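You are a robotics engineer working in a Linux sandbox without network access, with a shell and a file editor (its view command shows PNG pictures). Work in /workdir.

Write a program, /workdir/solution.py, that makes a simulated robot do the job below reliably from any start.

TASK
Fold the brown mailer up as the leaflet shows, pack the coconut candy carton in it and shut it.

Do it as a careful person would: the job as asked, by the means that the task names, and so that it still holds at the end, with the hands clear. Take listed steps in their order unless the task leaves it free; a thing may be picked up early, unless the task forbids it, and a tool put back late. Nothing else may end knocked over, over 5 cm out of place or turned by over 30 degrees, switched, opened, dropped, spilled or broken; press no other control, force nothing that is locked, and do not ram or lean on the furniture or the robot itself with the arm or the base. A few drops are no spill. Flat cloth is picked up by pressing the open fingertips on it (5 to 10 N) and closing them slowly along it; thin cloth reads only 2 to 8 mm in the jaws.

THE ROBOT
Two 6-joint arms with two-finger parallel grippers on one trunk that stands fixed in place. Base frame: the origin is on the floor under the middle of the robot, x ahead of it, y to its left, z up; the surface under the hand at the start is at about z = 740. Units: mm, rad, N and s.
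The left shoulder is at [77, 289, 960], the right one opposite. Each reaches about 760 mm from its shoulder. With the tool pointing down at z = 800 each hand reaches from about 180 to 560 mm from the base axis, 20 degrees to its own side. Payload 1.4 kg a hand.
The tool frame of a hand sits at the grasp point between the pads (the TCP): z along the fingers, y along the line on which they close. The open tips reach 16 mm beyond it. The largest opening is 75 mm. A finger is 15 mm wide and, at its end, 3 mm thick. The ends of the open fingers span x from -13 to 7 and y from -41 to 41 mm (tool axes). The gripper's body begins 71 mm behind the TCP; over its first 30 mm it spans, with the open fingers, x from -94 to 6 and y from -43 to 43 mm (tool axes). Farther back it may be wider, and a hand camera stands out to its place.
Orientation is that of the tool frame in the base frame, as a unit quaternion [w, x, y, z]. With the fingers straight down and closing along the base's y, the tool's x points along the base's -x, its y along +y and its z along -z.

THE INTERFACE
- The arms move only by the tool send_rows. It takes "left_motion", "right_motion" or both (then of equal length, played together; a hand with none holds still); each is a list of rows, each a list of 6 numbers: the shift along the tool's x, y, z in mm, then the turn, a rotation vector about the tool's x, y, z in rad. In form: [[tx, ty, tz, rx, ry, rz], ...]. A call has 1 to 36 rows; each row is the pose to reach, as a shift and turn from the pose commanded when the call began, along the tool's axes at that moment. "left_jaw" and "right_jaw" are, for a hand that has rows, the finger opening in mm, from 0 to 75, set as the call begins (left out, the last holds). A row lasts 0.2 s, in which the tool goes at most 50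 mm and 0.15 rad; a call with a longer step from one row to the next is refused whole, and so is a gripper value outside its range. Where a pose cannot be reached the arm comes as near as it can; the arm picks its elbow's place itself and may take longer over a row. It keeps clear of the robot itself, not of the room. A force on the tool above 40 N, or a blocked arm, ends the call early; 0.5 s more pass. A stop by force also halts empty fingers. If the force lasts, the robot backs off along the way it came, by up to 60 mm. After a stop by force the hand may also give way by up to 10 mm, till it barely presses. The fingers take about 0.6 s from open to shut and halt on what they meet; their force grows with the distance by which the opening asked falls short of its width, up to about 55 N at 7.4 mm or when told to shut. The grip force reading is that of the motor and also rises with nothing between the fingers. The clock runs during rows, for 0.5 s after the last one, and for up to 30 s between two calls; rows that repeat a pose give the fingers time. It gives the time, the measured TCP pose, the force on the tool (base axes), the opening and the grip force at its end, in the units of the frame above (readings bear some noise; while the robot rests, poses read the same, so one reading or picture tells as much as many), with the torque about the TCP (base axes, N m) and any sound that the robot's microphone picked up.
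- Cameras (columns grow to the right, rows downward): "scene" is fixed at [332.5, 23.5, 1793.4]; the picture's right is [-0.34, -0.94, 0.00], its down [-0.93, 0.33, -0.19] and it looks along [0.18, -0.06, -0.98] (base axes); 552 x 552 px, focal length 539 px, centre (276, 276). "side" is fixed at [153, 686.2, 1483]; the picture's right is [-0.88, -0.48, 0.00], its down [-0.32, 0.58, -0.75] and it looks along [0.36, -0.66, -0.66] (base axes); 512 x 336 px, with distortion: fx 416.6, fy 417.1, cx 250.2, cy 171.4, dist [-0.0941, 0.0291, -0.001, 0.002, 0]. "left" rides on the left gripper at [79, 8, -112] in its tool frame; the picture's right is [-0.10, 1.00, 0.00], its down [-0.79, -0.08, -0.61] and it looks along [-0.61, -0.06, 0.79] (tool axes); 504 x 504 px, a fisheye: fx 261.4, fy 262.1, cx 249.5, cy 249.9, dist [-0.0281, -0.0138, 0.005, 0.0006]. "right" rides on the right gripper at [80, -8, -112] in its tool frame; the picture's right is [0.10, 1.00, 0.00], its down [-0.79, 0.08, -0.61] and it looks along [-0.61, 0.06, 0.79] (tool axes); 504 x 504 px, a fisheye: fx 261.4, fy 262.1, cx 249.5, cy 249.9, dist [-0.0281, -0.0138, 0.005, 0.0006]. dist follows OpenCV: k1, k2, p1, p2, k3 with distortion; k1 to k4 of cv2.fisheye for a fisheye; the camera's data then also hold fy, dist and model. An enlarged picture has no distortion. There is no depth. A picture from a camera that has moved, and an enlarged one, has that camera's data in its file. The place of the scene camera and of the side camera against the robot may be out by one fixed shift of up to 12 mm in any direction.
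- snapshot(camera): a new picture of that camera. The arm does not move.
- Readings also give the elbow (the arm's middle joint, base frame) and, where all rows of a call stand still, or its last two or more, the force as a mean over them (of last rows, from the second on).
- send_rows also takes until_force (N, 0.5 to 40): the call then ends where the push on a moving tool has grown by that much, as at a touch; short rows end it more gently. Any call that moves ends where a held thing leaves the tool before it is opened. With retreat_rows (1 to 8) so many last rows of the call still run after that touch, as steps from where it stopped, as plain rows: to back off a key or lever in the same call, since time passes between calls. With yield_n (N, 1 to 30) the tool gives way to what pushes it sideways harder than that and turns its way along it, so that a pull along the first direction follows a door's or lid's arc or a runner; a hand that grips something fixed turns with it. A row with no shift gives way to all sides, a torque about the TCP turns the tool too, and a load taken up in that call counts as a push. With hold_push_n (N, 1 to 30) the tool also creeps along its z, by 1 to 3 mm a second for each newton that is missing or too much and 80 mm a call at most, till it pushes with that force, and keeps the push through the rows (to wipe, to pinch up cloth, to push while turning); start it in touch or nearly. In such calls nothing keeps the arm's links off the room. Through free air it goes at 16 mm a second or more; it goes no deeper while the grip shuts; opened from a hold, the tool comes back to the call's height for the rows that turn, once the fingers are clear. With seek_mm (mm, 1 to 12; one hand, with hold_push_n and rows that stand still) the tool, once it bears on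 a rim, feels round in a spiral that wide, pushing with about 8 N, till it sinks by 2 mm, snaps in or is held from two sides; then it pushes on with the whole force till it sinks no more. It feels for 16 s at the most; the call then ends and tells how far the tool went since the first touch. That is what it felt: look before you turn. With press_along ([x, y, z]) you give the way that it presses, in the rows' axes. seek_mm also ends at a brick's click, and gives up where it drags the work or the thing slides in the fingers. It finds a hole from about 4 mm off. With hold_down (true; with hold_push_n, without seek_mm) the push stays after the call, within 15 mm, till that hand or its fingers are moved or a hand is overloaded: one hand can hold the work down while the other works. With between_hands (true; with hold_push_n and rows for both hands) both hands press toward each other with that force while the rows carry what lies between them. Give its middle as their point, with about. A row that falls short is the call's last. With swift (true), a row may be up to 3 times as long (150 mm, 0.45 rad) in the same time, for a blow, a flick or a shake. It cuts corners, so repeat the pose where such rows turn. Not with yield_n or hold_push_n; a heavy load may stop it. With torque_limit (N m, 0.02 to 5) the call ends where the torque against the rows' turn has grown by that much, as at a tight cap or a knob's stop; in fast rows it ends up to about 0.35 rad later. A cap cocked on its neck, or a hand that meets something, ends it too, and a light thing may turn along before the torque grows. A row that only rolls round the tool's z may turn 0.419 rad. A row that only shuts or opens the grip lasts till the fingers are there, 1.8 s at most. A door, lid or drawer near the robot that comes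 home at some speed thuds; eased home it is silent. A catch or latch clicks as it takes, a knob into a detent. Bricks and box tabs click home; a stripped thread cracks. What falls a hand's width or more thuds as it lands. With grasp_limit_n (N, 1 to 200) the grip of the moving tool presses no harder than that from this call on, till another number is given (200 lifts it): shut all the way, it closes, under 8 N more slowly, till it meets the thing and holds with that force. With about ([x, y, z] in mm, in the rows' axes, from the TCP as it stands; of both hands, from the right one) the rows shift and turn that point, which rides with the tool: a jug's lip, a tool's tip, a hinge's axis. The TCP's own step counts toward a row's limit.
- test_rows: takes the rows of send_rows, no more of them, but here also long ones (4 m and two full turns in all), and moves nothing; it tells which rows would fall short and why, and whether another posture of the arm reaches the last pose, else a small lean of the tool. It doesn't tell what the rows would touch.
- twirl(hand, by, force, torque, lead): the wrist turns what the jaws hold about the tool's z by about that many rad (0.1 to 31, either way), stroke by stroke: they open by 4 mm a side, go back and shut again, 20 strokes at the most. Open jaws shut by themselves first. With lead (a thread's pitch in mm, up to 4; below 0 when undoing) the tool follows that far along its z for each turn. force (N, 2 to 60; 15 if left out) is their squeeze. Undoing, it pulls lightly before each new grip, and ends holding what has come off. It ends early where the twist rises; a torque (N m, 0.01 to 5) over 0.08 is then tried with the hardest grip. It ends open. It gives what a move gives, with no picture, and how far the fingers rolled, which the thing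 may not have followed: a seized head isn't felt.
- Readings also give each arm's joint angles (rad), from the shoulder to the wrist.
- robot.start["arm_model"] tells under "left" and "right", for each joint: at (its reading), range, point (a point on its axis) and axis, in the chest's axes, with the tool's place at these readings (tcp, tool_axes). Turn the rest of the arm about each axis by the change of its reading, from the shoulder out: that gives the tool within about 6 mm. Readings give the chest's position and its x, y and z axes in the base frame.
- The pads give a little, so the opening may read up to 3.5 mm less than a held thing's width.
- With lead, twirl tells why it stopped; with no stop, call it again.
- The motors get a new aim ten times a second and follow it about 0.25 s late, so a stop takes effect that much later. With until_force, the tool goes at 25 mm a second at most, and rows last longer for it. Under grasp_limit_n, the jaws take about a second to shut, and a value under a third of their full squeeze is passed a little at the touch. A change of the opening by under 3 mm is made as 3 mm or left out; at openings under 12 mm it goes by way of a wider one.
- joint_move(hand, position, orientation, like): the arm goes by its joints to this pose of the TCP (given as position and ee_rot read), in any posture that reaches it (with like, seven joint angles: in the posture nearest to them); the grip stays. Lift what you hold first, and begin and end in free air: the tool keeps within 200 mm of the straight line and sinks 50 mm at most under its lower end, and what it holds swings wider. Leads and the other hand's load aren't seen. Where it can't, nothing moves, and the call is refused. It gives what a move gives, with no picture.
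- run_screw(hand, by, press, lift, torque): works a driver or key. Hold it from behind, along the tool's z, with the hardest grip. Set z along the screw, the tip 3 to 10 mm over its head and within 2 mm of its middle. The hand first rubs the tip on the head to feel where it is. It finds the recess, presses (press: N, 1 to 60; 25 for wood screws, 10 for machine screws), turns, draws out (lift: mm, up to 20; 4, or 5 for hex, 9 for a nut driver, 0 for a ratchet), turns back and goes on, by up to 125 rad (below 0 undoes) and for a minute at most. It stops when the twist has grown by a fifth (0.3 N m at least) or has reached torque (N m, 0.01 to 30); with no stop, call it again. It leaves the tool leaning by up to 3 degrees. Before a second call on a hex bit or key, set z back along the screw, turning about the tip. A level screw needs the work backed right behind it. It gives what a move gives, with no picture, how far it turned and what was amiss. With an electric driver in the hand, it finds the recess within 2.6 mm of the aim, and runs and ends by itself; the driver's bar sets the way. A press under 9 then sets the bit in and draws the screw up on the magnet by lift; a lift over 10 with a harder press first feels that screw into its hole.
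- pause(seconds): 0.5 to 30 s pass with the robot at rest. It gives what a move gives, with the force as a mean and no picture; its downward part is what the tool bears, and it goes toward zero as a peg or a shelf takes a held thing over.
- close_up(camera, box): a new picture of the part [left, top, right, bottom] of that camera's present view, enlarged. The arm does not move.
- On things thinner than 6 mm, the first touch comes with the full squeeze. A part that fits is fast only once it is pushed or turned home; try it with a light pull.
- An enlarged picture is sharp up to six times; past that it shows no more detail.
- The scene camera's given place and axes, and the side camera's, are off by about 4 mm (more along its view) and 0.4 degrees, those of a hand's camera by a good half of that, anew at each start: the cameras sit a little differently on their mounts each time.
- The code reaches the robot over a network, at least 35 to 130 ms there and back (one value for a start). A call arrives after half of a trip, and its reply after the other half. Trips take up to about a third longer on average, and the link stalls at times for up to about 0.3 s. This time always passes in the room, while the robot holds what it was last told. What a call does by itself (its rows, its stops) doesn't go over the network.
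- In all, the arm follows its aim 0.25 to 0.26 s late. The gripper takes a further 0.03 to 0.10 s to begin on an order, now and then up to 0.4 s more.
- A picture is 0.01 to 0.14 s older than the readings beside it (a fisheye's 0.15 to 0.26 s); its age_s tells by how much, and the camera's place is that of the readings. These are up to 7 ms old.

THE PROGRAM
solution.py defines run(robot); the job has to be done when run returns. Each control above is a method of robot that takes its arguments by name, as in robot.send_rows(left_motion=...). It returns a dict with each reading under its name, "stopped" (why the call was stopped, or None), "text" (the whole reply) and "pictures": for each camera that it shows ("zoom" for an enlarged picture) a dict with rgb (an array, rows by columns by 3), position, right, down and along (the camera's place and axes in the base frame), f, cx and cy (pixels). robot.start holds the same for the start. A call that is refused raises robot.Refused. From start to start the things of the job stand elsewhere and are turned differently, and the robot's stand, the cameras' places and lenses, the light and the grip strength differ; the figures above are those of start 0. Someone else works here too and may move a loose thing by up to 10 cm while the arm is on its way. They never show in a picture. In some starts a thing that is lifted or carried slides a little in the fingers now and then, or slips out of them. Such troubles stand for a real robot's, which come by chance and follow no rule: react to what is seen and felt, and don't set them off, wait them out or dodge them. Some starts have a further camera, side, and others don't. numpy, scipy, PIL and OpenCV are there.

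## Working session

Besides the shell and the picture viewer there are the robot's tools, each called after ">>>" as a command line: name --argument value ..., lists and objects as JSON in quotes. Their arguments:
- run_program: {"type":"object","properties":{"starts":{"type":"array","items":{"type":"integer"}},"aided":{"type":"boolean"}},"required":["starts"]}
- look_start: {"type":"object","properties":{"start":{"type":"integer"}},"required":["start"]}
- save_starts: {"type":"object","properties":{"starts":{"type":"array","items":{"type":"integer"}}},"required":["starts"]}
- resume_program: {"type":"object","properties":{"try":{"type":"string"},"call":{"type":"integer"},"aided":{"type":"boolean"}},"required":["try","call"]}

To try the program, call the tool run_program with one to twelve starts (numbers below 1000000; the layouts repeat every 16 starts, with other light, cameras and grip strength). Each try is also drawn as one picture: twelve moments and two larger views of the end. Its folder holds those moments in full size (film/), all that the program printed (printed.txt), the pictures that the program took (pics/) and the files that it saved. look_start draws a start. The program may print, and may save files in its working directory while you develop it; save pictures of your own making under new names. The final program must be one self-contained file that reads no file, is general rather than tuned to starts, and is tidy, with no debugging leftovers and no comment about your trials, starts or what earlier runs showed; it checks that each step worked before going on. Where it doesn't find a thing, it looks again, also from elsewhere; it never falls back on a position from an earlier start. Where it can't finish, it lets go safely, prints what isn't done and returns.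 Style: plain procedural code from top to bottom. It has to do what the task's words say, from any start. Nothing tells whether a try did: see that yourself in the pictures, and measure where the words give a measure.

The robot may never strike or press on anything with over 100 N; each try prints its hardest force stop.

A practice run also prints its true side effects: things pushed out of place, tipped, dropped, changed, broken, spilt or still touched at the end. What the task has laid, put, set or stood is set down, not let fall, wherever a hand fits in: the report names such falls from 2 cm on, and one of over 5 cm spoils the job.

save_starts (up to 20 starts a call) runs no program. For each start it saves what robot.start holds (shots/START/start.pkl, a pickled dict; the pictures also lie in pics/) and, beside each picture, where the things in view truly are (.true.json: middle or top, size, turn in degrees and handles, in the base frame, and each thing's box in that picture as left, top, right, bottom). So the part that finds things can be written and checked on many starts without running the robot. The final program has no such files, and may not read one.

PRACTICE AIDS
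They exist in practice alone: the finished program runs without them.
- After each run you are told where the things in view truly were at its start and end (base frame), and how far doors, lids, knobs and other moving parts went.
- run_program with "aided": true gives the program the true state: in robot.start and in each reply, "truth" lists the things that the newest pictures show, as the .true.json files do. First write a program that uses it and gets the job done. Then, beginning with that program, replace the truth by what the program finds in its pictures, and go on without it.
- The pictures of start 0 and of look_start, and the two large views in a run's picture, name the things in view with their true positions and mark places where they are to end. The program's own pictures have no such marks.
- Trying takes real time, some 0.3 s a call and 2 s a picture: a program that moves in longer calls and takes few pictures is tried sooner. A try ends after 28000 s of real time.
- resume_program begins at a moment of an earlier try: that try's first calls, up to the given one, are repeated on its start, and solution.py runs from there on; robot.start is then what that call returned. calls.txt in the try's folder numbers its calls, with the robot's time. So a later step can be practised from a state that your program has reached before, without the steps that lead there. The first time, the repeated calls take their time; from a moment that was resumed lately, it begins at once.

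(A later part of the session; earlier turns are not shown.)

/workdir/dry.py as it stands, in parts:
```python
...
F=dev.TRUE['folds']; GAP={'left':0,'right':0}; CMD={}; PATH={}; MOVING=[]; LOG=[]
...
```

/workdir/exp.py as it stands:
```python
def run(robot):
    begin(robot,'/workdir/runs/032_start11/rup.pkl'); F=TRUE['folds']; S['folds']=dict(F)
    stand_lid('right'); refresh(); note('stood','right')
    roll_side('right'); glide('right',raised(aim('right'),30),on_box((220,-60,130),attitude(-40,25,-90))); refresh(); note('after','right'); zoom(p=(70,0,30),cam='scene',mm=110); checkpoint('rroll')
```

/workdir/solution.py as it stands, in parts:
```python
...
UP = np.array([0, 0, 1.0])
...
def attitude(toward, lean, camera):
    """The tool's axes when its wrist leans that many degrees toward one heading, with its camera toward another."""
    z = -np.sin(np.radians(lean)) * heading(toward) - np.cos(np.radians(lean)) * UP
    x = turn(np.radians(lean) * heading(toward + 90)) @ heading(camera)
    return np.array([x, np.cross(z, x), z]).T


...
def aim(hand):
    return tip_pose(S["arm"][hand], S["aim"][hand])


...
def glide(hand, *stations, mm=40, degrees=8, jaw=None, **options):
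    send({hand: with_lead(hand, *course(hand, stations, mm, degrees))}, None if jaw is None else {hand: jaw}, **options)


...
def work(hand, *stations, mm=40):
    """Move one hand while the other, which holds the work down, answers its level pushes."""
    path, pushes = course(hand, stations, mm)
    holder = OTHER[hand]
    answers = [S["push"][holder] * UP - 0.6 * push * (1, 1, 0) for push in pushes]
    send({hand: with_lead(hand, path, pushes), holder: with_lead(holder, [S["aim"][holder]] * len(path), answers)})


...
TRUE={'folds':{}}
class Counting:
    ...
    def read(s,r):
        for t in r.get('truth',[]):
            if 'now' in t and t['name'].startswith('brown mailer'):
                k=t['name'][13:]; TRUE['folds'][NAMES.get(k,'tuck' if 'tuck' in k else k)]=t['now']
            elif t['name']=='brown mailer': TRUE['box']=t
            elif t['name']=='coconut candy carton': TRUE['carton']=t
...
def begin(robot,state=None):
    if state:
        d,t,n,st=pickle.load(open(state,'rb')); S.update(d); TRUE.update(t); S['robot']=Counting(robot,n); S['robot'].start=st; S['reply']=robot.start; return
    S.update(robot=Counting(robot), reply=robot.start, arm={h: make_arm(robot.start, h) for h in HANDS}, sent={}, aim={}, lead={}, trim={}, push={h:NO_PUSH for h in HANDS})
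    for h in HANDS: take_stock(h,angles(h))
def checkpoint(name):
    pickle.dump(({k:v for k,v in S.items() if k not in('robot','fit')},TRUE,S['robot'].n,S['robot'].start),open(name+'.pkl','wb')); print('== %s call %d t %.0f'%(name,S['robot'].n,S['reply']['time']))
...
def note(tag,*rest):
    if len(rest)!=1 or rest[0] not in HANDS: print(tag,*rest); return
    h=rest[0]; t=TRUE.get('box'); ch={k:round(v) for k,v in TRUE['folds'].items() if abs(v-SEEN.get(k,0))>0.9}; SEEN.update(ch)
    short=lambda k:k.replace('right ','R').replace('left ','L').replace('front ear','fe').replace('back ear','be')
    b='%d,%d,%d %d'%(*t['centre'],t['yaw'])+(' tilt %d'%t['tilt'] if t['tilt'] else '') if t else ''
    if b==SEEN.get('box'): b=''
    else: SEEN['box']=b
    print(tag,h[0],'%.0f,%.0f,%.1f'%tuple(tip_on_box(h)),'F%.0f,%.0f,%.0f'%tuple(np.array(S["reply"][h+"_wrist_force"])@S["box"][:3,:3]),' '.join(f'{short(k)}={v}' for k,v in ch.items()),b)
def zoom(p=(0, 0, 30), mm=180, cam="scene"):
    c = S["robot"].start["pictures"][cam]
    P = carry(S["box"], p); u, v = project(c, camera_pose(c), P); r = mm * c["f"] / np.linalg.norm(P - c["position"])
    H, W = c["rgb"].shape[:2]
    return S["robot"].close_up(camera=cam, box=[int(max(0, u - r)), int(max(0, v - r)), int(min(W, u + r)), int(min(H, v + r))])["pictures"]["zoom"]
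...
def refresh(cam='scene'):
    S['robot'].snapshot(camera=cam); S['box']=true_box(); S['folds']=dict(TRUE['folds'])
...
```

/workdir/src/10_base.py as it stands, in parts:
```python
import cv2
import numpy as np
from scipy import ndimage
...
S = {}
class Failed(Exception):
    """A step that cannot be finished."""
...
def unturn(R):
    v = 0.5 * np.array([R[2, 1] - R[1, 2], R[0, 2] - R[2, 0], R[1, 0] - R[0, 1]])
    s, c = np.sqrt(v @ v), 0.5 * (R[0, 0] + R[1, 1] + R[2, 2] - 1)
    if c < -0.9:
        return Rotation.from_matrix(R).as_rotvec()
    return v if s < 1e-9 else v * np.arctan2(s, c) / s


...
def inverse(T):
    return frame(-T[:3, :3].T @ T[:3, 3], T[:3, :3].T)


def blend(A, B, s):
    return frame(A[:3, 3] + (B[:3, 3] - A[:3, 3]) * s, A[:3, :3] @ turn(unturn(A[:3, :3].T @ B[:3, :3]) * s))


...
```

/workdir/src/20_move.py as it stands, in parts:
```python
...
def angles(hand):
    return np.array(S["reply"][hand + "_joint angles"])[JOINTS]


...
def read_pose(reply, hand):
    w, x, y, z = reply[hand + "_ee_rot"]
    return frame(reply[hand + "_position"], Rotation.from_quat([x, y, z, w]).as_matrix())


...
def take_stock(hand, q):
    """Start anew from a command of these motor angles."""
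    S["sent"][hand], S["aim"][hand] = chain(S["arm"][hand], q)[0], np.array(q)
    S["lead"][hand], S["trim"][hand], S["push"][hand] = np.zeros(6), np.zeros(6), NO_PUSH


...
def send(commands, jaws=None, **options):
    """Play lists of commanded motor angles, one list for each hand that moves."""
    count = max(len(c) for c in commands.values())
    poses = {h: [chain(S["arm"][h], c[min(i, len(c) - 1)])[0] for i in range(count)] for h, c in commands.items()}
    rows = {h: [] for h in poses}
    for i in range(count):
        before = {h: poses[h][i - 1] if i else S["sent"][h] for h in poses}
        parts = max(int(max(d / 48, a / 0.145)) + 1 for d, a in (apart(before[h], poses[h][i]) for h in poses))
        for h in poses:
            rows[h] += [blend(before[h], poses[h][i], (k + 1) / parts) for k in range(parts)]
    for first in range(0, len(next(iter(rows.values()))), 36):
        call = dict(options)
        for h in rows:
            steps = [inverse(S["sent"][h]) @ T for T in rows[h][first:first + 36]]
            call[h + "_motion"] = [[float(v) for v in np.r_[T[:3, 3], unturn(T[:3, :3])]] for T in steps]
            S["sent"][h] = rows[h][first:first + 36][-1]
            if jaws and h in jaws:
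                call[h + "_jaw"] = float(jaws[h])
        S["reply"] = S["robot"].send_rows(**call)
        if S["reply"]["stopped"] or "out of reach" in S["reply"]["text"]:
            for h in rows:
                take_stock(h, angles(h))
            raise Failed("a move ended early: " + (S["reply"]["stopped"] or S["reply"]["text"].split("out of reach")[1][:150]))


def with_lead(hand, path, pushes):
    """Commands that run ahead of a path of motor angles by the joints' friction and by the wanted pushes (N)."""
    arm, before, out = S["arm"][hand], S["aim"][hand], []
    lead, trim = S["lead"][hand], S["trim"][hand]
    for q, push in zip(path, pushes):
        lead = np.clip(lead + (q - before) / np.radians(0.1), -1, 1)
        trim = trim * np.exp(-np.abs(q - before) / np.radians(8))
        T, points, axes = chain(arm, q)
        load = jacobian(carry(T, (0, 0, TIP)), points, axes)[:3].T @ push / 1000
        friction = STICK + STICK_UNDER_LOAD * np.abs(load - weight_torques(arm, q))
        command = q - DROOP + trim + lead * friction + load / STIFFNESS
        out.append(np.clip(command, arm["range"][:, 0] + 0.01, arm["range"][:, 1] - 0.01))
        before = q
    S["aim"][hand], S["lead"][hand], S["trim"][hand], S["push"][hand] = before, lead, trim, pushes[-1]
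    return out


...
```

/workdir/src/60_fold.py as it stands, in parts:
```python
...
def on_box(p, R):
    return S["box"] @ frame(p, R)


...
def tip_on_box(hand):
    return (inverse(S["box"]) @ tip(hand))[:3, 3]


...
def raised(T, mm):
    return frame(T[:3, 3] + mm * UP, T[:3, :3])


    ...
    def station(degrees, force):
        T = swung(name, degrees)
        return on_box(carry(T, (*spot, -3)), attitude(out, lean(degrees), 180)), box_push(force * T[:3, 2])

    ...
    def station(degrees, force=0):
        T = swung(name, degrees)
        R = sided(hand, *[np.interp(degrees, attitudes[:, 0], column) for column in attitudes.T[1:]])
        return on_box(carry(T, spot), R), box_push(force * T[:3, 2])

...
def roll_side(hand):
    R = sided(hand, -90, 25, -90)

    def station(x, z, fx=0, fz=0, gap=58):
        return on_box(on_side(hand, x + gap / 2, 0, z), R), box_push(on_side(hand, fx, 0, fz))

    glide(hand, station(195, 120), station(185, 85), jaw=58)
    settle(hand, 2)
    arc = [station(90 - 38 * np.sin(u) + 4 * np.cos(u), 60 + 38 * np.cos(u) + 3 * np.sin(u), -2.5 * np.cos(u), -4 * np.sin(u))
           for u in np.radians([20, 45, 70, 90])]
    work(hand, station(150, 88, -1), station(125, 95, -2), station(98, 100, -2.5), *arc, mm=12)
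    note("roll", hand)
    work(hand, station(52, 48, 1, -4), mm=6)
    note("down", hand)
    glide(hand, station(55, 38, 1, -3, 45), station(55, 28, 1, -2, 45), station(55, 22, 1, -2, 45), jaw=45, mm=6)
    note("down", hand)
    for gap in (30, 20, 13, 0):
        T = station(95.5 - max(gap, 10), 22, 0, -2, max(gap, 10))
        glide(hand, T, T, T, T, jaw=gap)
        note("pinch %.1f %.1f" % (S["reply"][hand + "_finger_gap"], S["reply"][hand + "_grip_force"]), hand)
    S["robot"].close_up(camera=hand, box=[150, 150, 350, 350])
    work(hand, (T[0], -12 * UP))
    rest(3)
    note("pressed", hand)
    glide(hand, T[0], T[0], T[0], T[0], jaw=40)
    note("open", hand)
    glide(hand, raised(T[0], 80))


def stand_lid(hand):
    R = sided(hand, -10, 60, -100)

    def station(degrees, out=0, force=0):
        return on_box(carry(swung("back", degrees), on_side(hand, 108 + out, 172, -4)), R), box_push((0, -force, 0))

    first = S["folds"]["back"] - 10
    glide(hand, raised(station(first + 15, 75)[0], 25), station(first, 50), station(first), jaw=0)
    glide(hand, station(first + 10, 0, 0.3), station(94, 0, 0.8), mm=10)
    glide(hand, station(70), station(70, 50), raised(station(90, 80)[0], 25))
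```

>>> resume_program --try "032_start11" --call 161 --aided true

```text
start 11: the program crashed; ended at 251 s after 11 calls; force stops 0; side effects: candy box front is still touched; candy box right side is still touched; candy box right inner is still touched; picture: runs/035_start11/film.png
truly, at the start (base frame, mm): brown mailer middle [443.0, 19.0, 741.0], turned -85.0 degrees; coconut candy carton middle [644.0, -161.0, 756.0], turned 1.0 degrees; brown mailer inside top [447.0, 19.0, 743.0], turned -85.0 degrees; brown mailer right front ear middle [367.0, -105.0, 741.0], turned to -0.0 degrees (shut 90.0, open 0.0); brown mailer left front ear middle [346.0, 126.0, 741.0], turned to -0.0 degrees (shut 90.0, open 0.0); brown mailer right wall top middle [456.0, -136.0, 741.0], turned to 0.0 degrees (shut 90.0, open 0.0); brown mailer right inner wall middle [459.0, -167.0, 741.0], turned to 0.0 degrees (shut 90.0, open 0.0); brown mailer left outer wall middle [432.0, 141.0, 741.0], turned to -0.0 degrees (shut 90.0, open 0.0); brown mailer right outer wall middle [454.0, -103.0, 741.0], turned to -0.0 degrees (shut 90.0, open 0.0); brown mailer left wall top middle [429.0, 173.0, 741.0], turned to 0.0 degrees (shut 90.0, open 0.0); brown mailer left inner wall middle [426.0, 204.0, 741.0], turned to 0.0 degrees (shut 90.0, open 0.0); brown mailer front wall middle [355.0, 11.0, 741.0], turned to -0.0 degrees (shut 90.0, open 0.0); brown mailer left back ear middle [519.0, 142.0, 741.0], turned to 0.0 degrees (shut 90.0, open 0.0); brown mailer right back ear middle [539.0, -89.0, 741.0], turned to 0.0 degrees (shut 90.0, open 0.0); brown mailer back wall middle [530.0, 26.0, 741.0], turned to -0.0 degrees (shut 90.0, open 0.0); brown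 mailer left lid wing middle [608.0, 137.0, 741.0], turned to 0.0 degrees (shut 90.0, open 0.0)
truly, at the end (base frame, mm): brown mailer middle [439.0, 3.0, 741.0], turned -90.0 degrees; coconut candy carton middle [649.0, -163.0, 756.0], turned 13.0 degrees; brown mailer inside top [443.0, 3.0, 743.0], turned -90.0 degrees; brown mailer right inner wall middle [440.0, -77.0, 774.0], turned to 90.8 degrees (shut 90.0, open 0.0); brown mailer right outer wall middle [440.0, -91.0, 771.0], turned to 88.7 degrees (shut 90.0, open 0.0); brown mailer right wall top middle [440.0, -88.0, 801.0], turned to 74.5 degrees (shut 90.0, open 0.0); brown mailer right front ear middle [407.0, -87.0, 769.0], turned to 89.5 degrees (shut 90.0, open 0.0); brown mailer right back ear middle [476.0, -87.0, 772.0], turned to 89.3 degrees (shut 90.0, open 0.0); brown mailer front wall middle [380.0, 2.0, 770.0], turned to 89.9 degrees (shut 90.0, open 0.0); brown mailer left front ear middle [376.0, 118.0, 769.0], turned to -6.4 degrees (shut 90.0, open 0.0); brown mailer left outer wall middle [438.0, 125.0, 742.0], turned to 0.7 degrees (shut 90.0, open 0.0); brown mailer back wall middle [501.0, 4.0, 771.0], turned to 84.4 degrees (shut 90.0, open 0.0); brown mailer right lid wing middle [509.0, -100.0, 858.0], turned to 1.4 degrees (shut 90.0, open 0.0); brown mailer left wall top middle [438.0, 158.0, 742.0], turned to 0.3 degrees (shut 90.0, open 0.0); brown mailer lid middle [508.0, 4.0, 857.0], turned to 1.1 degrees (shut 90.0, open 0.0); brown mailer left back ear middle [502.0, 119.0, 769.0], turned to -5.5 degrees (shut 90.0, open 0.0)
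truly, parts that move: brown mailer right front ear turns from 90 (shut) to 0 (open) degrees: -0 at the start, -0 to 90 on the way, 89.5 at the end; brown mailer left front ear turns from 90 (shut) to 0 (open) degrees: -0 at the start, -6.4 to -0 on the way, -6.4 at the end; brown mailer right wall top turns from 90 (shut) to 0 (open) degrees: 0 at the start, 0 to 87.7 on the way, 74.5 at the end; brown mailer right inner wall turns from 90 (shut) to 0 (open) degrees: 0 at the start, 0 to 90.9 on the way, 90.8 at the end; brown mailer left outer wall turns from 90 (shut) to 0 (open) degrees: -0 at the start, -0 to 0.8 on the way, 0.7 at the end; brown mailer right outer wall turns from 90 (shut) to 0 (open) degrees: -0 at the start, -0 to 90.4 on the way, 88.7 at the end; brown mailer left wall top turns from 90 (shut) to 0 (open) degrees: 0 at the start, 0 to 0.3 on the way, 0.3 at the end; brown mailer left inner wall turns from 90 (shut) to 0 (open) degrees: 0 at the start, 0 to 0.1 on the way, 0.1 at the end
stood r 189,69,145.8 F1,6,-1 Rfe=90 Lfe=-6 Rtop=1 Rinner=1 Router=47 front=90 Lbe=-6 Rbe=88 back=84 Rwing=1 lid=1 tuck=2 439,2,742 -90
roll r 82,1,62.9 F1,1,5 Rtop=56 Rinner=37 Router=90 Rbe=91 back=81 439,3,741 -90
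down r 84,1,49.3 F-1,2,6 Rtop=73 Rinner=42 back=82 
down r 79,1,23.5 F-0,0,4 Rtop=85 Rinner=60 Router=88 Rbe=89 back=83 
pinch 28.3 0.9 r 80,2,21.1 F-3,4,-0 Rtop=88 Rinner=68 back=84 
Traceback (most recent call last):
  File "solution.py", line 820, in run
    roll_side('right'); glide('right',raised(aim('right'),30),on_box((220,-60,130),attitude(-40,25,-90))); refresh(); note('after','right'); zoom(p=(70,0,30),cam='scene',mm=110); checkpoint('rroll')
    ~~~~~~~~~^^^^^^^^^
  File "solution.py", line 742, in roll_side
    glide(hand, T, T, T, T, jaw=gap)
    ~~~~~^^^^^^^^^^^^^^^^^^^^^^^^^^^
  File "solution.py", line 274, in glide
    send({hand: with_lead(hand, *course(hand, stations, mm, degrees))}, None if jaw is None else {hand: jaw}, **options)
    ~~~~^^^^^^^^^^^^^^^^^^^^^^^^^^^^^^^^^^^^^^^^^^^^^^^^^^^^^^^^^^^^^^^^^^^^^^^^^^^^^^^^^^^^^^^^^^^^^^^^^^^^^^^^^^^^^^^^
  File "solution.py", line 233, in send
    raise Failed("a move ended early: " + (S["reply"]["stopped"] or S["reply"]["text"].split("out of reach")[1][:150]))
<run_path>.Failed: a move ended early: stopped in row 4 (right hand): the held thing left the tool; the commanded pose is now the measured one
```

```bash
cd /workdir; python - <<'EOF'
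s=open('src/20_move.py').read()
a=s.index('    for first in range(0, len(next'); b=s.index('def with_lead')
s=s[:a]+'''    first, total, restarts = 0, len(next(iter(rows.values()))), 0
    while first < total:
        call = dict(options)
        for h in rows:
            steps = [inverse(S["sent"][h]) @ T for T in rows[h][first:first + 36]]
            call[h + "_motion"] = [[float(v) for v in np.r_[T[:3, 3], unturn(T[:3, :3])]] for T in steps]
            S["sent"][h] = rows[h][first:first + 36][-1]
            if jaws and h in jaws:
                call[h + "_jaw"] = float(jaws[h])
        S["reply"] = S["robot"].send_rows(**call)
        stopped = S["reply"]["stopped"] or ""
        if "left the tool" in stopped and restarts < 4:
            # Springy board that brushes both fingers counts as held: go on from the row that was cut short.
            first, restarts = first + int(re.search(r"row (\\d+)", stopped).group(1)) - 1, restarts + 1
            note("  restart", stopped)
            for h in rows:
                S["sent"][h] = read_pose(S["reply"], h)
            for h in rows:
                rows[h][first:first] = [blend(S["sent"][h], rows[h][first], s) for s in (0.34, 0.67)]
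            total += 2
        elif stopped or "out of reach" in S["reply"]["text"]:
            for h in rows:
                take_stock(h, angles(h))
            raise Failed("a move ended early: " + (stopped or S["reply"]["text"].split("out of reach")[1][:150]))
        else:
            first += 36


'''+s[b:]
open('src/20_move.py','w').write(s)
s=open('src/10_base.py').read().replace('import cv2\n','import re\n\nimport cv2\n',1); open('src/10_base.py','w').write(s)
s=open('src/60_fold.py').read()
s=s.replace("for gap in (30, 20, 13, 0):","for gap in (22, 0):")
open('src/60_fold.py','w').write(s)
EOF
cat src/*.py exp.py > solution.py
```

```text
(no output)
```

>>> resume_program --try "032_start11" --call 161 --aided true

```text
start 11: the program ran to its end; ended at 262 s after 21 calls; force stops 0; side effects: candy box front is still touched; picture: runs/036_start11/film.png
truly, at the start (base frame, mm): brown mailer middle [443.0, 19.0, 741.0], turned -85.0 degrees; coconut candy carton middle [644.0, -161.0, 756.0], turned 1.0 degrees; brown mailer inside top [447.0, 19.0, 743.0], turned -85.0 degrees; brown mailer right front ear middle [367.0, -105.0, 741.0], turned to -0.0 degrees (shut 90.0, open 0.0); brown mailer left front ear middle [346.0, 126.0, 741.0], turned to -0.0 degrees (shut 90.0, open 0.0); brown mailer right wall top middle [456.0, -136.0, 741.0], turned to 0.0 degrees (shut 90.0, open 0.0); brown mailer right inner wall middle [459.0, -167.0, 741.0], turned to 0.0 degrees (shut 90.0, open 0.0); brown mailer left outer wall middle [432.0, 141.0, 741.0], turned to -0.0 degrees (shut 90.0, open 0.0); brown mailer right outer wall middle [454.0, -103.0, 741.0], turned to -0.0 degrees (shut 90.0, open 0.0); brown mailer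 left wall top middle [429.0, 173.0, 741.0], turned to 0.0 degrees (shut 90.0, open 0.0); brown mailer left inner wall middle [426.0, 204.0, 741.0], turned to 0.0 degrees (shut 90.0, open 0.0); brown mailer front wall middle [355.0, 11.0, 741.0], turned to -0.0 degrees (shut 90.0, open 0.0); brown mailer left back ear middle [519.0, 142.0, 741.0], turned to 0.0 degrees (shut 90.0, open 0.0); brown mailer right back ear middle [539.0, -89.0, 741.0], turned to 0.0 degrees (shut 90.0, open 0.0); brown mailer back wall middle [530.0, 26.0, 741.0], turned to -0.0 degrees (shut 90.0, open 0.0); brown mailer left lid wing middle [608.0, 137.0, 741.0], turned to 0.0 degrees (shut 90.0, open 0.0)
truly, at the end (base frame, mm): brown mailer middle [439.0, 3.0, 741.0], turned -90.0 degrees; coconut candy carton middle [649.0, -163.0, 756.0], turned 13.0 degrees; brown mailer inside top [443.0, 3.0, 743.0], turned -90.0 degrees; brown mailer front wall middle [380.0, 2.0, 770.0], turned to 89.8 degrees (shut 90.0, open 0.0); brown mailer left front ear middle [376.0, 118.0, 769.0], turned to -6.4 degrees (shut 90.0, open 0.0); brown mailer left outer wall middle [438.0, 125.0, 742.0], turned to 0.7 degrees (shut 90.0, open 0.0); brown mailer left wall top middle [438.0, 158.0, 742.0], turned to 0.2 degrees (shut 90.0, open 0.0); brown mailer back wall middle [502.0, 3.0, 770.0], turned to 82.4 degrees (shut 90.0, open 0.0); brown mailer left back ear middle [503.0, 119.0, 769.0], turned to -5.6 degrees (shut 90.0, open 0.0); brown mailer right front ear middle [407.0, -88.0, 769.0], turned to 89.5 degrees (shut 90.0, open 0.0); brown mailer right wall top middle [440.0, -126.0, 790.0], turned to 44.5 degrees (shut 90.0, open 0.0); brown mailer left inner wall middle [438.0, 190.0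, 743.0], turned to 0.1 degrees (shut 90.0, open 0.0); brown mailer lid middle [513.0, 3.0, 856.0], turned to 0.9 degrees (shut 90.0, open 0.0); brown mailer left lid wing middle [512.0, 107.0, 857.0], turned to 0.0 degrees (shut 90.0, open 0.0); brown mailer right inner wall middle [440.0, -99.0, 803.0], turned to 65.0 degrees (shut 90.0, open 0.0); brown mailer right outer wall middle [440.0, -109.0, 764.0], turned to 51.5 degrees (shut 90.0, open 0.0)
truly, parts that move: brown mailer right front ear turns from 90 (shut) to 0 (open) degrees: -0 at the start, -0 to 90 on the way, 89.5 at the end; brown mailer left front ear turns from 90 (shut) to 0 (open) degrees: -0 at the start, -6.4 to -0 on the way, -6.4 at the end; brown mailer right wall top turns from 90 (shut) to 0 (open) degrees: 0 at the start, 0 to 82.9 on the way, 44.5 at the end; brown mailer right inner wall turns from 90 (shut) to 0 (open) degrees: 0 at the start, 0 to 111.6 on the way, 65 at the end; brown mailer left outer wall turns from 90 (shut) to 0 (open) degrees: -0 at the start, -0 to 0.8 on the way, 0.7 at the end; brown mailer right outer wall turns from 90 (shut) to 0 (open) degrees: -0 at the start, -0 to 90.4 on the way, 51.5 at the end; brown mailer left wall top turns from 90 (shut) to 0 (open) degrees: 0 at the start, 0 to 0.3 on the way, 0.2 at the end; brown mailer left inner wall turns from 90 (shut) to 0 (open) degrees: 0 at the start, 0 to 0.1 on the way, 0.1 at the end
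stood r 190,70,145.3 F1,7,-1 Rfe=90 Lfe=-6 Rtop=1 Rinner=1 Router=47 front=90 Lbe=-6 Rbe=88 back=84 Rwing=1 lid=1 tuck=2 439,2,742 -90
roll r 84,-0,61.5 F1,1,5 Rtop=55 Rinner=42 Router=90 Rbe=91 back=81 439,3,741 -90
down r 87,-1,47.9 F-0,0,5 Rtop=72 Rinner=49 Rbe=92 back=82 
down r 79,0,24.1 F-0,1,6 Rtop=82 Rinner=63 Router=88 Rbe=89 
pinch 20.4 0.9 r 84,1,21.9 F-2,6,-0 Rtop=83 Rinner=82 Router=90 Rbe=90 back=84 
pinch 8.5 50.7 r 89,1,22.6 F-5,5,-0 Rtop=68 Rinner=112 439,3,742 -90
pressed r 89,-1,21.2 F-4,5,10  
open r 91,-9,16.9 F-1,-1,-4 Rtop=66 Rinner=98 Router=89 439,3,741 -90
after r 227,-57,128.2 F0,6,-1 Rtop=44 Rinner=65 Router=52 Rbe=81 back=82 439,3,742 -90
== rroll call 182 t 261
```

```bash
cd /workdir; python - <<'EOF'
s=open('src/60_fold.py').read()
a=s.index('    glide(hand, station(55, 38'); b=s.index('def stand_lid')
s=s[:a]+'''    glide(hand, station(55, 38, 1, -3, 45), station(55, 32, 1, -2, 45), jaw=45, mm=6)
    note("down", hand)
    for gap, z in ((26, 30), (18, 28), (14, 27)):
        T = station(95 - gap, z, 0, -2, gap)
        glide(hand, T, T, T, T, jaw=gap)
        note("pinch %.1f %.1f" % (S["reply"][hand + "_finger_gap"], S["reply"][hand + "_grip_force"]), hand)
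    T = station(85, 26, 0, -2, 10)
    glide(hand, T, T, T, T, T, T, jaw=0, grasp_limit_n=8)
    note("pinch %.1f %.1f" % (S["reply"][hand + "_finger_gap"], S["reply"][hand + "_grip_force"]), hand)
    for z, f in ((24, 8), (20, 12), (15, 14)):
        T = station(85, z, 0, -f, 10)
        work(hand, T, mm=3)
        note("drag %.1f %.1f" % (S["reply"][hand + "_finger_gap"], S["reply"][hand + "_grip_force"]), hand)
    glide(hand, T[0], T[0], T[0], T[0], jaw=40, grasp_limit_n=200)
    note("open", hand)
    glide(hand, raised(T[0], 80))


'''+s[b:]
open('src/60_fold.py','w').write(s)
EOF
cat src/*.py exp.py > solution.py
```

```text
(no output)
```

>>> resume_program --try "032_start11" --call 161 --aided true

```text
start 11: the program ran to its end; ended at 263 s after 23 calls; force stops 0; side effects: candy box front is still touched; picture: runs/037_start11/film.png
truly, at the start (base frame, mm): brown mailer middle [443.0, 19.0, 741.0], turned -85.0 degrees; coconut candy carton middle [644.0, -161.0, 756.0], turned 1.0 degrees; brown mailer inside top [447.0, 19.0, 743.0], turned -85.0 degrees; brown mailer right front ear middle [367.0, -105.0, 741.0], turned to -0.0 degrees (shut 90.0, open 0.0); brown mailer left front ear middle [346.0, 126.0, 741.0], turned to -0.0 degrees (shut 90.0, open 0.0); brown mailer right wall top middle [456.0, -136.0, 741.0], turned to 0.0 degrees (shut 90.0, open 0.0); brown mailer right inner wall middle [459.0, -167.0, 741.0], turned to 0.0 degrees (shut 90.0, open 0.0); brown mailer left outer wall middle [432.0, 141.0, 741.0], turned to -0.0 degrees (shut 90.0, open 0.0); brown mailer right outer wall middle [454.0, -103.0, 741.0], turned to -0.0 degrees (shut 90.0, open 0.0); brown mailer left wall top middle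 [429.0, 173.0, 741.0], turned to 0.0 degrees (shut 90.0, open 0.0); brown mailer left inner wall middle [426.0, 204.0, 741.0], turned to 0.0 degrees (shut 90.0, open 0.0); brown mailer front wall middle [355.0, 11.0, 741.0], turned to -0.0 degrees (shut 90.0, open 0.0); brown mailer left back ear middle [519.0, 142.0, 741.0], turned to 0.0 degrees (shut 90.0, open 0.0); brown mailer right back ear middle [539.0, -89.0, 741.0], turned to 0.0 degrees (shut 90.0, open 0.0); brown mailer back wall middle [530.0, 26.0, 741.0], turned to -0.0 degrees (shut 90.0, open 0.0); brown mailer left lid wing middle [608.0, 137.0, 741.0], turned to 0.0 degrees (shut 90.0, open 0.0)
truly, at the end (base frame, mm): brown mailer middle [439.0, 3.0, 742.0], turned -90.0 degrees; coconut candy carton middle [649.0, -163.0, 756.0], turned 13.0 degrees; brown mailer inside top [443.0, 3.0, 743.0], turned -90.0 degrees; brown mailer front wall middle [380.0, 2.0, 770.0], turned to 89.9 degrees (shut 90.0, open 0.0); brown mailer left front ear middle [376.0, 118.0, 769.0], turned to -6.4 degrees (shut 90.0, open 0.0); brown mailer left outer wall middle [438.0, 125.0, 742.0], turned to 0.7 degrees (shut 90.0, open 0.0); brown mailer left wall top middle [438.0, 158.0, 742.0], turned to 0.2 degrees (shut 90.0, open 0.0); brown mailer back wall middle [502.0, 3.0, 770.0], turned to 83.4 degrees (shut 90.0, open 0.0); brown mailer left back ear middle [503.0, 119.0, 769.0], turned to -5.6 degrees (shut 90.0, open 0.0); brown mailer right front ear middle [407.0, -88.0, 769.0], turned to 89.4 degrees (shut 90.0, open 0.0); brown mailer left inner wall middle [438.0, 189.0, 743.0], turned to 0.1 degrees (shut 90.0, open 0.0); brown mailer right wall top middle [440.0, -126.0, 790.0], turned to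 43.8 degrees (shut 90.0, open 0.0); brown mailer lid middle [510.0, 3.0, 856.0], turned to 1.1 degrees (shut 90.0, open 0.0); brown mailer left lid wing middle [510.0, 107.0, 858.0], turned to 0.0 degrees (shut 90.0, open 0.0); brown mailer right inner wall middle [440.0, -101.0, 808.0], turned to 54.4 degrees (shut 90.0, open 0.0); brown mailer right back ear middle [476.0, -91.0, 772.0], turned to 81.7 degrees (shut 90.0, open 0.0)
truly, parts that move: brown mailer right front ear turns from 90 (shut) to 0 (open) degrees: -0 at the start, -0 to 90 on the way, 89.4 at the end; brown mailer left front ear turns from 90 (shut) to 0 (open) degrees: -0 at the start, -6.4 to -0 on the way, -6.4 at the end; brown mailer right wall top turns from 90 (shut) to 0 (open) degrees: 0 at the start, 0 to 82.4 on the way, 43.8 at the end; brown mailer right inner wall turns from 90 (shut) to 0 (open) degrees: 0 at the start, 0 to 94.4 on the way, 54.4 at the end; brown mailer left outer wall turns from 90 (shut) to 0 (open) degrees: -0 at the start, -0 to 0.8 on the way, 0.7 at the end; brown mailer right outer wall turns from 90 (shut) to 0 (open) degrees: -0 at the start, -0 to 90.4 on the way, 51.6 at the end; brown mailer left wall top turns from 90 (shut) to 0 (open) degrees: 0 at the start, 0 to 0.3 on the way, 0.2 at the end; brown mailer left inner wall turns from 90 (shut) to 0 (open) degrees: 0 at the start, 0 to 0.1 on the way, 0.1 at the end
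stood r 190,69,145.1 F1,6,-1 Rfe=90 Lfe=-6 Rtop=1 Rinner=1 Router=47 front=90 Lbe=-6 Rbe=88 back=84 Rwing=1 lid=1 tuck=2 439,2,742 -90
roll r 84,-0,61.7 F2,1,6 Rtop=55 Rinner=41 Router=90 Rbe=91 back=81 439,3,741 -90
down r 87,-1,47.3 F0,1,6 Rtop=72 Rinner=50 Rbe=92 back=82 
down r 79,-1,33.4 F-1,-0,6 Rtop=81 Rinner=55 Router=88 Rbe=89 
pinch 24.3 1.1 r 81,2,32.7 F-3,3,2 Rtop=82 Rinner=71 Router=90 Rbe=93 back=83 
pinch 16.1 1.8 r 86,1,31.9 F-3,4,1 Rtop=77 Rinner=91 Router=89 Rbe=89 
pinch 14.3 7.0 r 87,1,31.6 F-4,3,3 Rtop=76 Rinner=94 
pinch 14.3 5.6 r 86,1,32.0 F-3,4,2  
drag 14.3 6.1 r 87,-0,30.1 F1,-1,12  
drag 14.7 8.7 r 87,-0,27.5 F0,-1,16  
drag 15.2 10.4 r 87,-0,23.6 F1,-2,19  
open r 93,-10,3.7 F-3,2,3 Rinner=91 
after r 227,-58,130.0 F0,5,-1 Rtop=44 Rinner=54 Router=52 Rbe=82 439,3,742 -90
== rroll call 184 t 263
```

```bash
cd /workdir
python - <<'EOF'
s=open('src/60_fold.py').read()
a=s.index('    glide(hand, station(55, 38'); b=s.index('def stand_lid')
s=s[:a]+'''    glide(hand, station(55, 38, 1, -3, 45), station(55, 26, 1, -2, 45), jaw=45, mm=6)
    T = station(72, 20, 0, -1, 23)
    glide(hand, T, T, T, T, jaw=23)
    checkpoint("straddle")


'''+s[b:]
open('src/60_fold.py','w').write(s)
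EOF
cat > exp.py <<'EOF'
def run(robot):
    begin(robot,'/workdir/runs/032_start11/rup.pkl'); F=TRUE['folds']; S['folds']=dict(F); hand='right'
    stand_lid('right'); refresh(); roll_side('right')
    st=lambda z,f:(on_box((90,0,z),attitude(-90,25,-90)),-f*UP)
    def tell(t): print('%s gap %.1f grip %.1f F %.0f z %.1f  outer %.1f top %.1f inner %.1f back %.0f'%(t,S['reply']['right_finger_gap'],S['reply']['right_grip_force'],S['reply']['right_wrist_force'][2],tip_on_box('right')[2],F['right outer'],F['right top'],F['right inner'],F['back']))
    tell('straddle')
    for lim,f in ((13,20),(20,28),(28,32)):
        T=st(19,0); glide(hand,*[T]*7,jaw=0,grasp_limit_n=lim); tell('pinch %d'%lim)
        for z,k in ((18,.6),(15,.9),(10,1)): work(hand,st(z,f*k),mm=3); tell('  drag')
        work(hand,st(tip_on_box(hand)[2]+2,0)); glide(hand,*[aim(hand)]*3,jaw=20,grasp_limit_n=200); tell('open')
        if F['right top']+F['right inner']>174: break
        glide(hand,st(19,0))
    glide(hand,*[aim(hand)]*3,jaw=40); glide('right',raised(aim('right'),90),on_box((220,-60,130),attitude(-40,25,-90))); refresh(); tell('after'); zoom(p=(70,0,30),cam='scene',mm=110); checkpoint('rroll')
EOF
cat src/*.py exp.py > solution.py
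```

```text
(no output)
```

>>> resume_program --try "032_start11" --call 161 --aided true

```text
start 11: the program crashed; ended at 276 s after 28 calls; force stops 0; side effects: candy box front is still touched; candy box right side is still touched; candy box right inner is still touched; picture: runs/038_start11/film.png
truly, at the start (base frame, mm): brown mailer middle [443.0, 19.0, 741.0], turned -85.0 degrees; coconut candy carton middle [644.0, -161.0, 756.0], turned 1.0 degrees; brown mailer inside top [447.0, 19.0, 743.0], turned -85.0 degrees; brown mailer right front ear middle [367.0, -105.0, 741.0], turned to -0.0 degrees (shut 90.0, open 0.0); brown mailer left front ear middle [346.0, 126.0, 741.0], turned to -0.0 degrees (shut 90.0, open 0.0); brown mailer right wall top middle [456.0, -136.0, 741.0], turned to 0.0 degrees (shut 90.0, open 0.0); brown mailer right inner wall middle [459.0, -167.0, 741.0], turned to 0.0 degrees (shut 90.0, open 0.0); brown mailer left outer wall middle [432.0, 141.0, 741.0], turned to -0.0 degrees (shut 90.0, open 0.0); brown mailer right outer wall middle [454.0, -103.0, 741.0], turned to -0.0 degrees (shut 90.0, open 0.0); brown mailer left wall top middle [429.0, 173.0, 741.0], turned to 0.0 degrees (shut 90.0, open 0.0); brown mailer left inner wall middle [426.0, 204.0, 741.0], turned to 0.0 degrees (shut 90.0, open 0.0); brown mailer front wall middle [355.0, 11.0, 741.0], turned to -0.0 degrees (shut 90.0, open 0.0); brown mailer left back ear middle [519.0, 142.0, 741.0], turned to 0.0 degrees (shut 90.0, open 0.0); brown mailer right back ear middle [539.0, -89.0, 741.0], turned to 0.0 degrees (shut 90.0, open 0.0); brown mailer back wall middle [530.0, 26.0, 741.0], turned to -0.0 degrees (shut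 90.0, open 0.0); brown mailer left lid wing middle [608.0, 137.0, 741.0], turned to 0.0 degrees (shut 90.0, open 0.0)
truly, at the end (base frame, mm): brown mailer middle [439.0, 3.0, 742.0], turned -90.0 degrees; coconut candy carton middle [649.0, -163.0, 756.0], turned 13.0 degrees; brown mailer inside top [443.0, 3.0, 743.0], turned -90.0 degrees; brown mailer right inner wall middle [440.0, -84.0, 773.0], turned to 109.8 degrees (shut 90.0, open 0.0); brown mailer right outer wall middle [440.0, -91.0, 771.0], turned to 90.0 degrees (shut 90.0, open 0.0); brown mailer right wall top middle [440.0, -87.0, 801.0], turned to 70.3 degrees (shut 90.0, open 0.0); brown mailer right front ear middle [407.0, -88.0, 769.0], turned to 89.6 degrees (shut 90.0, open 0.0); brown mailer right back ear middle [476.0, -87.0, 772.0], turned to 89.6 degrees (shut 90.0, open 0.0); brown mailer front wall middle [380.0, 2.0, 770.0], turned to 90.0 degrees (shut 90.0, open 0.0); brown mailer left front ear middle [376.0, 118.0, 769.0], turned to -6.4 degrees (shut 90.0, open 0.0); brown mailer left outer wall middle [438.0, 125.0, 742.0], turned to 0.7 degrees (shut 90.0, open 0.0); brown mailer right lid wing middle [509.0, -100.0, 858.0], turned to 1.4 degrees (shut 90.0, open 0.0); brown mailer back wall middle [501.0, 3.0, 771.0], turned to 84.1 degrees (shut 90.0, open 0.0); brown mailer left wall top middle [438.0, 157.0, 742.0], turned to 0.2 degrees (shut 90.0, open 0.0); brown mailer left back ear middle [503.0, 119.0, 769.0], turned to -5.6 degrees (shut 90.0, open 0.0); brown mailer lid middle [509.0, 3.0, 856.0], turned to 1.1 degrees (shut 90.0, open 0.0)
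truly, parts that move: brown mailer right front ear turns from 90 (shut) to 0 (open) degrees: -0 at the start, -0 to 90 on the way, 89.6 at the end; brown mailer left front ear turns from 90 (shut) to 0 (open) degrees: -0 at the start, -6.4 to -0 on the way, -6.4 at the end; brown mailer right wall top turns from 90 (shut) to 0 (open) degrees: 0 at the start, 0 to 87.8 on the way, 70.3 at the end; brown mailer right inner wall turns from 90 (shut) to 0 (open) degrees: 0 at the start, 0 to 110.6 on the way, 109.8 at the end; brown mailer left outer wall turns from 90 (shut) to 0 (open) degrees: -0 at the start, -0 to 0.8 on the way, 0.7 at the end; brown mailer right outer wall turns from 90 (shut) to 0 (open) degrees: -0 at the start, -0 to 90.4 on the way, 90 at the end; brown mailer left wall top turns from 90 (shut) to 0 (open) degrees: 0 at the start, 0 to 0.3 on the way, 0.2 at the end; brown mailer left inner wall turns from 90 (shut) to 0 (open) degrees: 0 at the start, 0 to 0.1 on the way, 0.1 at the end
roll r 82,1,62.9 F1,1,5 Rfe=90 Lfe=-6 Rtop=56 Rinner=37 Router=90 front=90 Lbe=-6 Rbe=91 back=81 Rwing=1 lid=1 tuck=2 439,3,741 -90
down r 84,2,48.5 F-1,2,6 Rtop=73 Rinner=44 back=82 
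== straddle call 171 t 249
straddle gap 21.6 grip 1.4 F 5 z 22.9  outer 89.6 top 87.8 inner 74.6 back 84
pinch 13 gap 18.9 grip 8.2 F 0 z 23.7  outer 89.1 top 84.2 inner 81.4 back 84
  drag gap 17.9 grip 12.3 F 14 z 21.3  outer 89.2 top 82.3 inner 84.3 back 84
  drag gap 17.9 grip 11.2 F 23 z 19.5  outer 89.2 top 82.2 inner 84.5 back 84
  drag gap 18.2 grip 13.6 F 24 z 17.8  outer 89.2 top 82.0 inner 84.7 back 84
open gap 18.3 grip 1.7 F -3 z 23.6  outer 88.9 top 81.1 inner 86.0 back 84
pinch 20 gap 15.3 grip 17.5 F 1 z 22.8  outer 90.3 top 74.1 inner 95.7 back 84
  drag gap 14.3 grip 16.4 F 19 z 20.5  outer 90.3 top 72.4 inner 98.9 back 84
  drag gap 13.9 grip 18.4 F 26 z 13.9  outer 90.3 top 71.8 inner 100.0 back 84
  drag gap 13.7 grip 17.9 F 32 z 12.5  outer 90.3 top 71.5 inner 100.7 back 84
open gap 20.3 grip 0.5 F -2 z 24.0  outer 88.9 top 70.6 inner 96.6 back 84
pinch 28 gap 8.7 grip 30.0 F -0 z 24.1  outer 90.0 top 69.4 inner 110.6 back 84
  drag gap 8.7 grip 30.1 F 20 z 19.6  outer 90.0 top 69.5 inner 110.6 back 84
  drag gap 8.7 grip 30.0 F 30 z 12.8  outer 90.0 top 69.6 inner 110.4 back 84
Traceback (most recent call last):
  File "solution.py", line 831, in run
    for z,k in ((18,.6),(15,.9),(10,1)): work(hand,st(z,f*k),mm=3); tell('  drag')
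                                         ~~~~^^^^^^^^^^^^^^^^^^^^^
  File "solution.py", line 302, in work
    send({hand: with_lead(hand, path, pushes), holder: with_lead(holder, [S["aim"][holder]] * len(path), answers)})
    ~~~~^^^^^^^^^^^^^^^^^^^^^^^^^^^^^^^^^^^^^^^^^^^^^^^^^^^^^^^^^^^^^^^^^^^^^^^^^^^^^^^^^^^^^^^^^^^^^^^^^^^^^^^^^^^
  File "solution.py", line 246, in send
    raise Failed("a move ended early: " + (stopped or S["reply"]["text"].split("out of reach")[1][:150]))
<run_path>.Failed: a move ended early: stopped in row 2 (right hand): the arm was blocked; the commanded pose is now the measured one
```

```bash
cd /workdir
cat > exp.py <<'EOF'
def run(robot):
    begin(robot,'/workdir/runs/038_start11/straddle.pkl'); F=TRUE['folds']; S['folds']=dict(F); hand='right'
    st=lambda z,f=0,l=53,y=36,x=90:(on_box((x,y,z),attitude(-90,l,-90)),-f*UP)
    def tell(t): print('%s gap %.1f grip %.1f F %.0f tip %s  outer %.1f top %.1f inner %.1f back %.0f'%(t,S['reply']['right_finger_gap'],S['reply']['right_grip_force'],S['reply']['right_wrist_force'][2],tip_on_box('right'),F['right outer'],F['right top'],F['right inner'],F['back']))
    glide(hand,st(28,0,40,15,84),st(30,0,53,36,84),st(26,0,53,36,84),mm=10,degrees=5); tell('leaned')
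    T=st(26); glide(hand,*[T]*7,jaw=0,grasp_limit_n=40); tell('pinch')
    glide(hand,*[T]*5,jaw=0,grasp_limit_n=7); tell('light'); zoom(p=(90,0,50),cam='side',mm=130)
    for z in (22,18,14,10): work(hand,st(z,10),mm=3); tell('  down')
    zoom(p=(90,0,50),cam='side',mm=130)
    work(hand,st(10,20),mm=3); tell('  down')
    work(hand,st(tip_on_box(hand)[2]+4,0)); glide(hand,*[aim(hand)]*3,jaw=40,grasp_limit_n=200); tell('open')
    glide('right',raised(aim('right'),90),on_box((220,-60,130),attitude(-40,25,-90))); refresh(); tell('after'); zoom(p=(70,0,30),cam='scene',mm=110); checkpoint('rroll')
EOF
python dry.py | grep -v gap; cat src/*.py exp.py > solution.py
```

```text
   ! run:5  {'right': (5, 'body', 'right inner')}
   ! run:6  {'right': (5, 'body', 'right inner')}
   ! run:7  {'right': (5, 'body', 'right inner')}
   ! run:8  {'right': (1, 'body', 'right inner')}
   ! run:8  {'right': (-1, 'body', 'right inner')}
   ! run:8  {'right': (-1, 'body', 'right inner'), 'right table': (9, 'cam')}
   ! run:8  {'right': (-1, 'body', 'right inner'), 'right table': (5, 'cam')}
   ! run:10  {'right': (-1, 'body', 'right inner'), 'right table': (5, 'cam')}
   ! run:11  {'right': (-1, 'body', 'right inner'), 'right table': (6, 'cam')}
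   ! run:11  {'right': (-1, 'body', 'right inner'), 'right table': (9, 'cam')}
== rroll 17
```

>>> resume_program --try "038_start11" --call 171 --aided true

```text
start 11: the program ran to its end; ended at 267 s after 15 calls; force stops 0; side effects: candy box front is still touched; picture: runs/039_start11/film.png
truly, at the start (base frame, mm): brown mailer middle [443.0, 19.0, 741.0], turned -85.0 degrees; coconut candy carton middle [644.0, -161.0, 756.0], turned 1.0 degrees; brown mailer inside top [447.0, 19.0, 743.0], turned -85.0 degrees; brown mailer right front ear middle [367.0, -105.0, 741.0], turned to -0.0 degrees (shut 90.0, open 0.0); brown mailer left front ear middle [346.0, 126.0, 741.0], turned to -0.0 degrees (shut 90.0, open 0.0); brown mailer right wall top middle [456.0, -136.0, 741.0], turned to 0.0 degrees (shut 90.0, open 0.0); brown mailer right inner wall middle [459.0, -167.0, 741.0], turned to 0.0 degrees (shut 90.0, open 0.0); brown mailer left outer wall middle [432.0, 141.0, 741.0], turned to -0.0 degrees (shut 90.0, open 0.0); brown mailer right outer wall middle [454.0, -103.0, 741.0], turned to -0.0 degrees (shut 90.0, open 0.0); brown mailer left wall top middle [429.0, 173.0, 741.0], turned to 0.0 degrees (shut 90.0, open 0.0); brown mailer left inner wall middle [426.0, 204.0, 741.0], turned to 0.0 degrees (shut 90.0, open 0.0); brown mailer front wall middle [355.0, 11.0, 741.0], turned to -0.0 degrees (shut 90.0, open 0.0); brown mailer left back ear middle [519.0, 142.0, 741.0], turned to 0.0 degrees (shut 90.0, open 0.0); brown mailer right back ear middle [539.0, -89.0, 741.0], turned to 0.0 degrees (shut 90.0, open 0.0); brown mailer back wall middle [530.0, 26.0, 741.0], turned to -0.0 degrees (shut 90.0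, open 0.0); brown mailer left lid wing middle [608.0, 137.0, 741.0], turned to 0.0 degrees (shut 90.0, open 0.0)
truly, at the end (base frame, mm): brown mailer middle [449.0, 8.0, 742.0], turned -87.0 degrees; coconut candy carton middle [649.0, -163.0, 756.0], turned 13.0 degrees; brown mailer inside top [453.0, 8.0, 743.0], turned -87.0 degrees; brown mailer front wall middle [389.0, 4.0, 770.0], turned to 88.2 degrees (shut 90.0, open 0.0); brown mailer left front ear middle [380.0, 120.0, 769.0], turned to -6.4 degrees (shut 90.0, open 0.0); brown mailer left outer wall middle [442.0, 130.0, 742.0], turned to 0.6 degrees (shut 90.0, open 0.0); brown mailer left wall top middle [440.0, 162.0, 742.0], turned to 0.2 degrees (shut 90.0, open 0.0); brown mailer back wall middle [511.0, 11.0, 771.0], turned to 84.0 degrees (shut 90.0, open 0.0); brown mailer left back ear middle [507.0, 127.0, 769.0], turned to -5.6 degrees (shut 90.0, open 0.0); brown mailer right front ear middle [421.0, -84.0, 770.0], turned to 89.5 degrees (shut 90.0, open 0.0); brown mailer right inner wall middle [454.0, -79.0, 773.0], turned to 104.9 degrees (shut 90.0, open 0.0); brown mailer right wall top middle [454.0, -82.0, 800.0], turned to 74.1 degrees (shut 90.0, open 0.0); brown mailer left inner wall middle [438.0, 194.0, 743.0], turned to 0.1 degrees (shut 90.0, open 0.0); brown mailer lid middle [519.0, 12.0, 856.0], turned to 1.0 degrees (shut 90.0, open 0.0); brown mailer right outer wall middle [454.0, -86.0, 771.0], turned to 89.7 degrees (shut 90.0, open 0.0); brown mailer left lid wing middle [513.0, 115.0, 858.0], turned to 0.0 degrees (shut 90.0, open 0.0)
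truly, parts that move: brown mailer right front ear turns from 90 (shut) to 0 (open) degrees: -0 at the start, -0 to 90 on the way, 89.5 at the end; brown mailer left front ear turns from 90 (shut) to 0 (open) degrees: -0 at the start, -6.4 to -0 on the way, -6.4 at the end; brown mailer right wall top turns from 90 (shut) to 0 (open) degrees: 0 at the start, 0 to 87.8 on the way, 74.1 at the end; brown mailer right inner wall turns from 90 (shut) to 0 (open) degrees: 0 at the start, 0 to 106.7 on the way, 104.9 at the end; brown mailer left outer wall turns from 90 (shut) to 0 (open) degrees: -0 at the start, -0 to 0.8 on the way, 0.6 at the end; brown mailer right outer wall turns from 90 (shut) to 0 (open) degrees: -0 at the start, -0 to 90.4 on the way, 89.7 at the end; brown mailer left wall top turns from 90 (shut) to 0 (open) degrees: 0 at the start, 0 to 0.3 on the way, 0.2 at the end; brown mailer left inner wall turns from 90 (shut) to 0 (open) degrees: 0 at the start, 0 to 0.1 on the way, 0.1 at the end
leaned gap 22.2 grip 3.9 F 6 tip [79.6 21.5 18.9]  outer 89.2 top 87.5 inner 76.5 back 84
pinch gap 8.7 grip 36.8 F -2 tip [84.7 24.8 20.3]  outer 89.8 top 73.5 inner 106.7 back 84
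light gap 8.7 grip 37.0 F -3 tip [85.  24.  19.7]  outer 89.8 top 73.5 inner 106.7 back 84
  down gap 8.7 grip 37.4 F 15 tip [84.1 22.3 17.7]  outer 89.8 top 73.5 inner 106.7 back 84
  down gap 8.7 grip 37.2 F 20 tip [84.3 22.1 17. ]  outer 89.9 top 73.6 inner 106.6 back 84
  down gap 8.7 grip 36.7 F 24 tip [84.2 22.5 16.7]  outer 90.0 top 73.7 inner 106.6 back 84
  down gap 8.7 grip 36.9 F 27 tip [84.5 22.7 15.9]  outer 90.3 top 73.9 inner 106.3 back 84
  down gap 8.7 grip 37.5 F 32 tip [86.2 18.6  9.3]  outer 90.3 top 74.1 inner 106.1 back 84
open gap 39.6 grip 0.1 F 1 tip [83.6 24.5 19.3]  outer 89.7 top 74.1 inner 104.9 back 84
after gap 39.6 grip 0.2 F -1 tip [224.4 -78.7 129.5]  outer 89.7 top 74.1 inner 104.9 back 84
== rroll call 186 t 267
```

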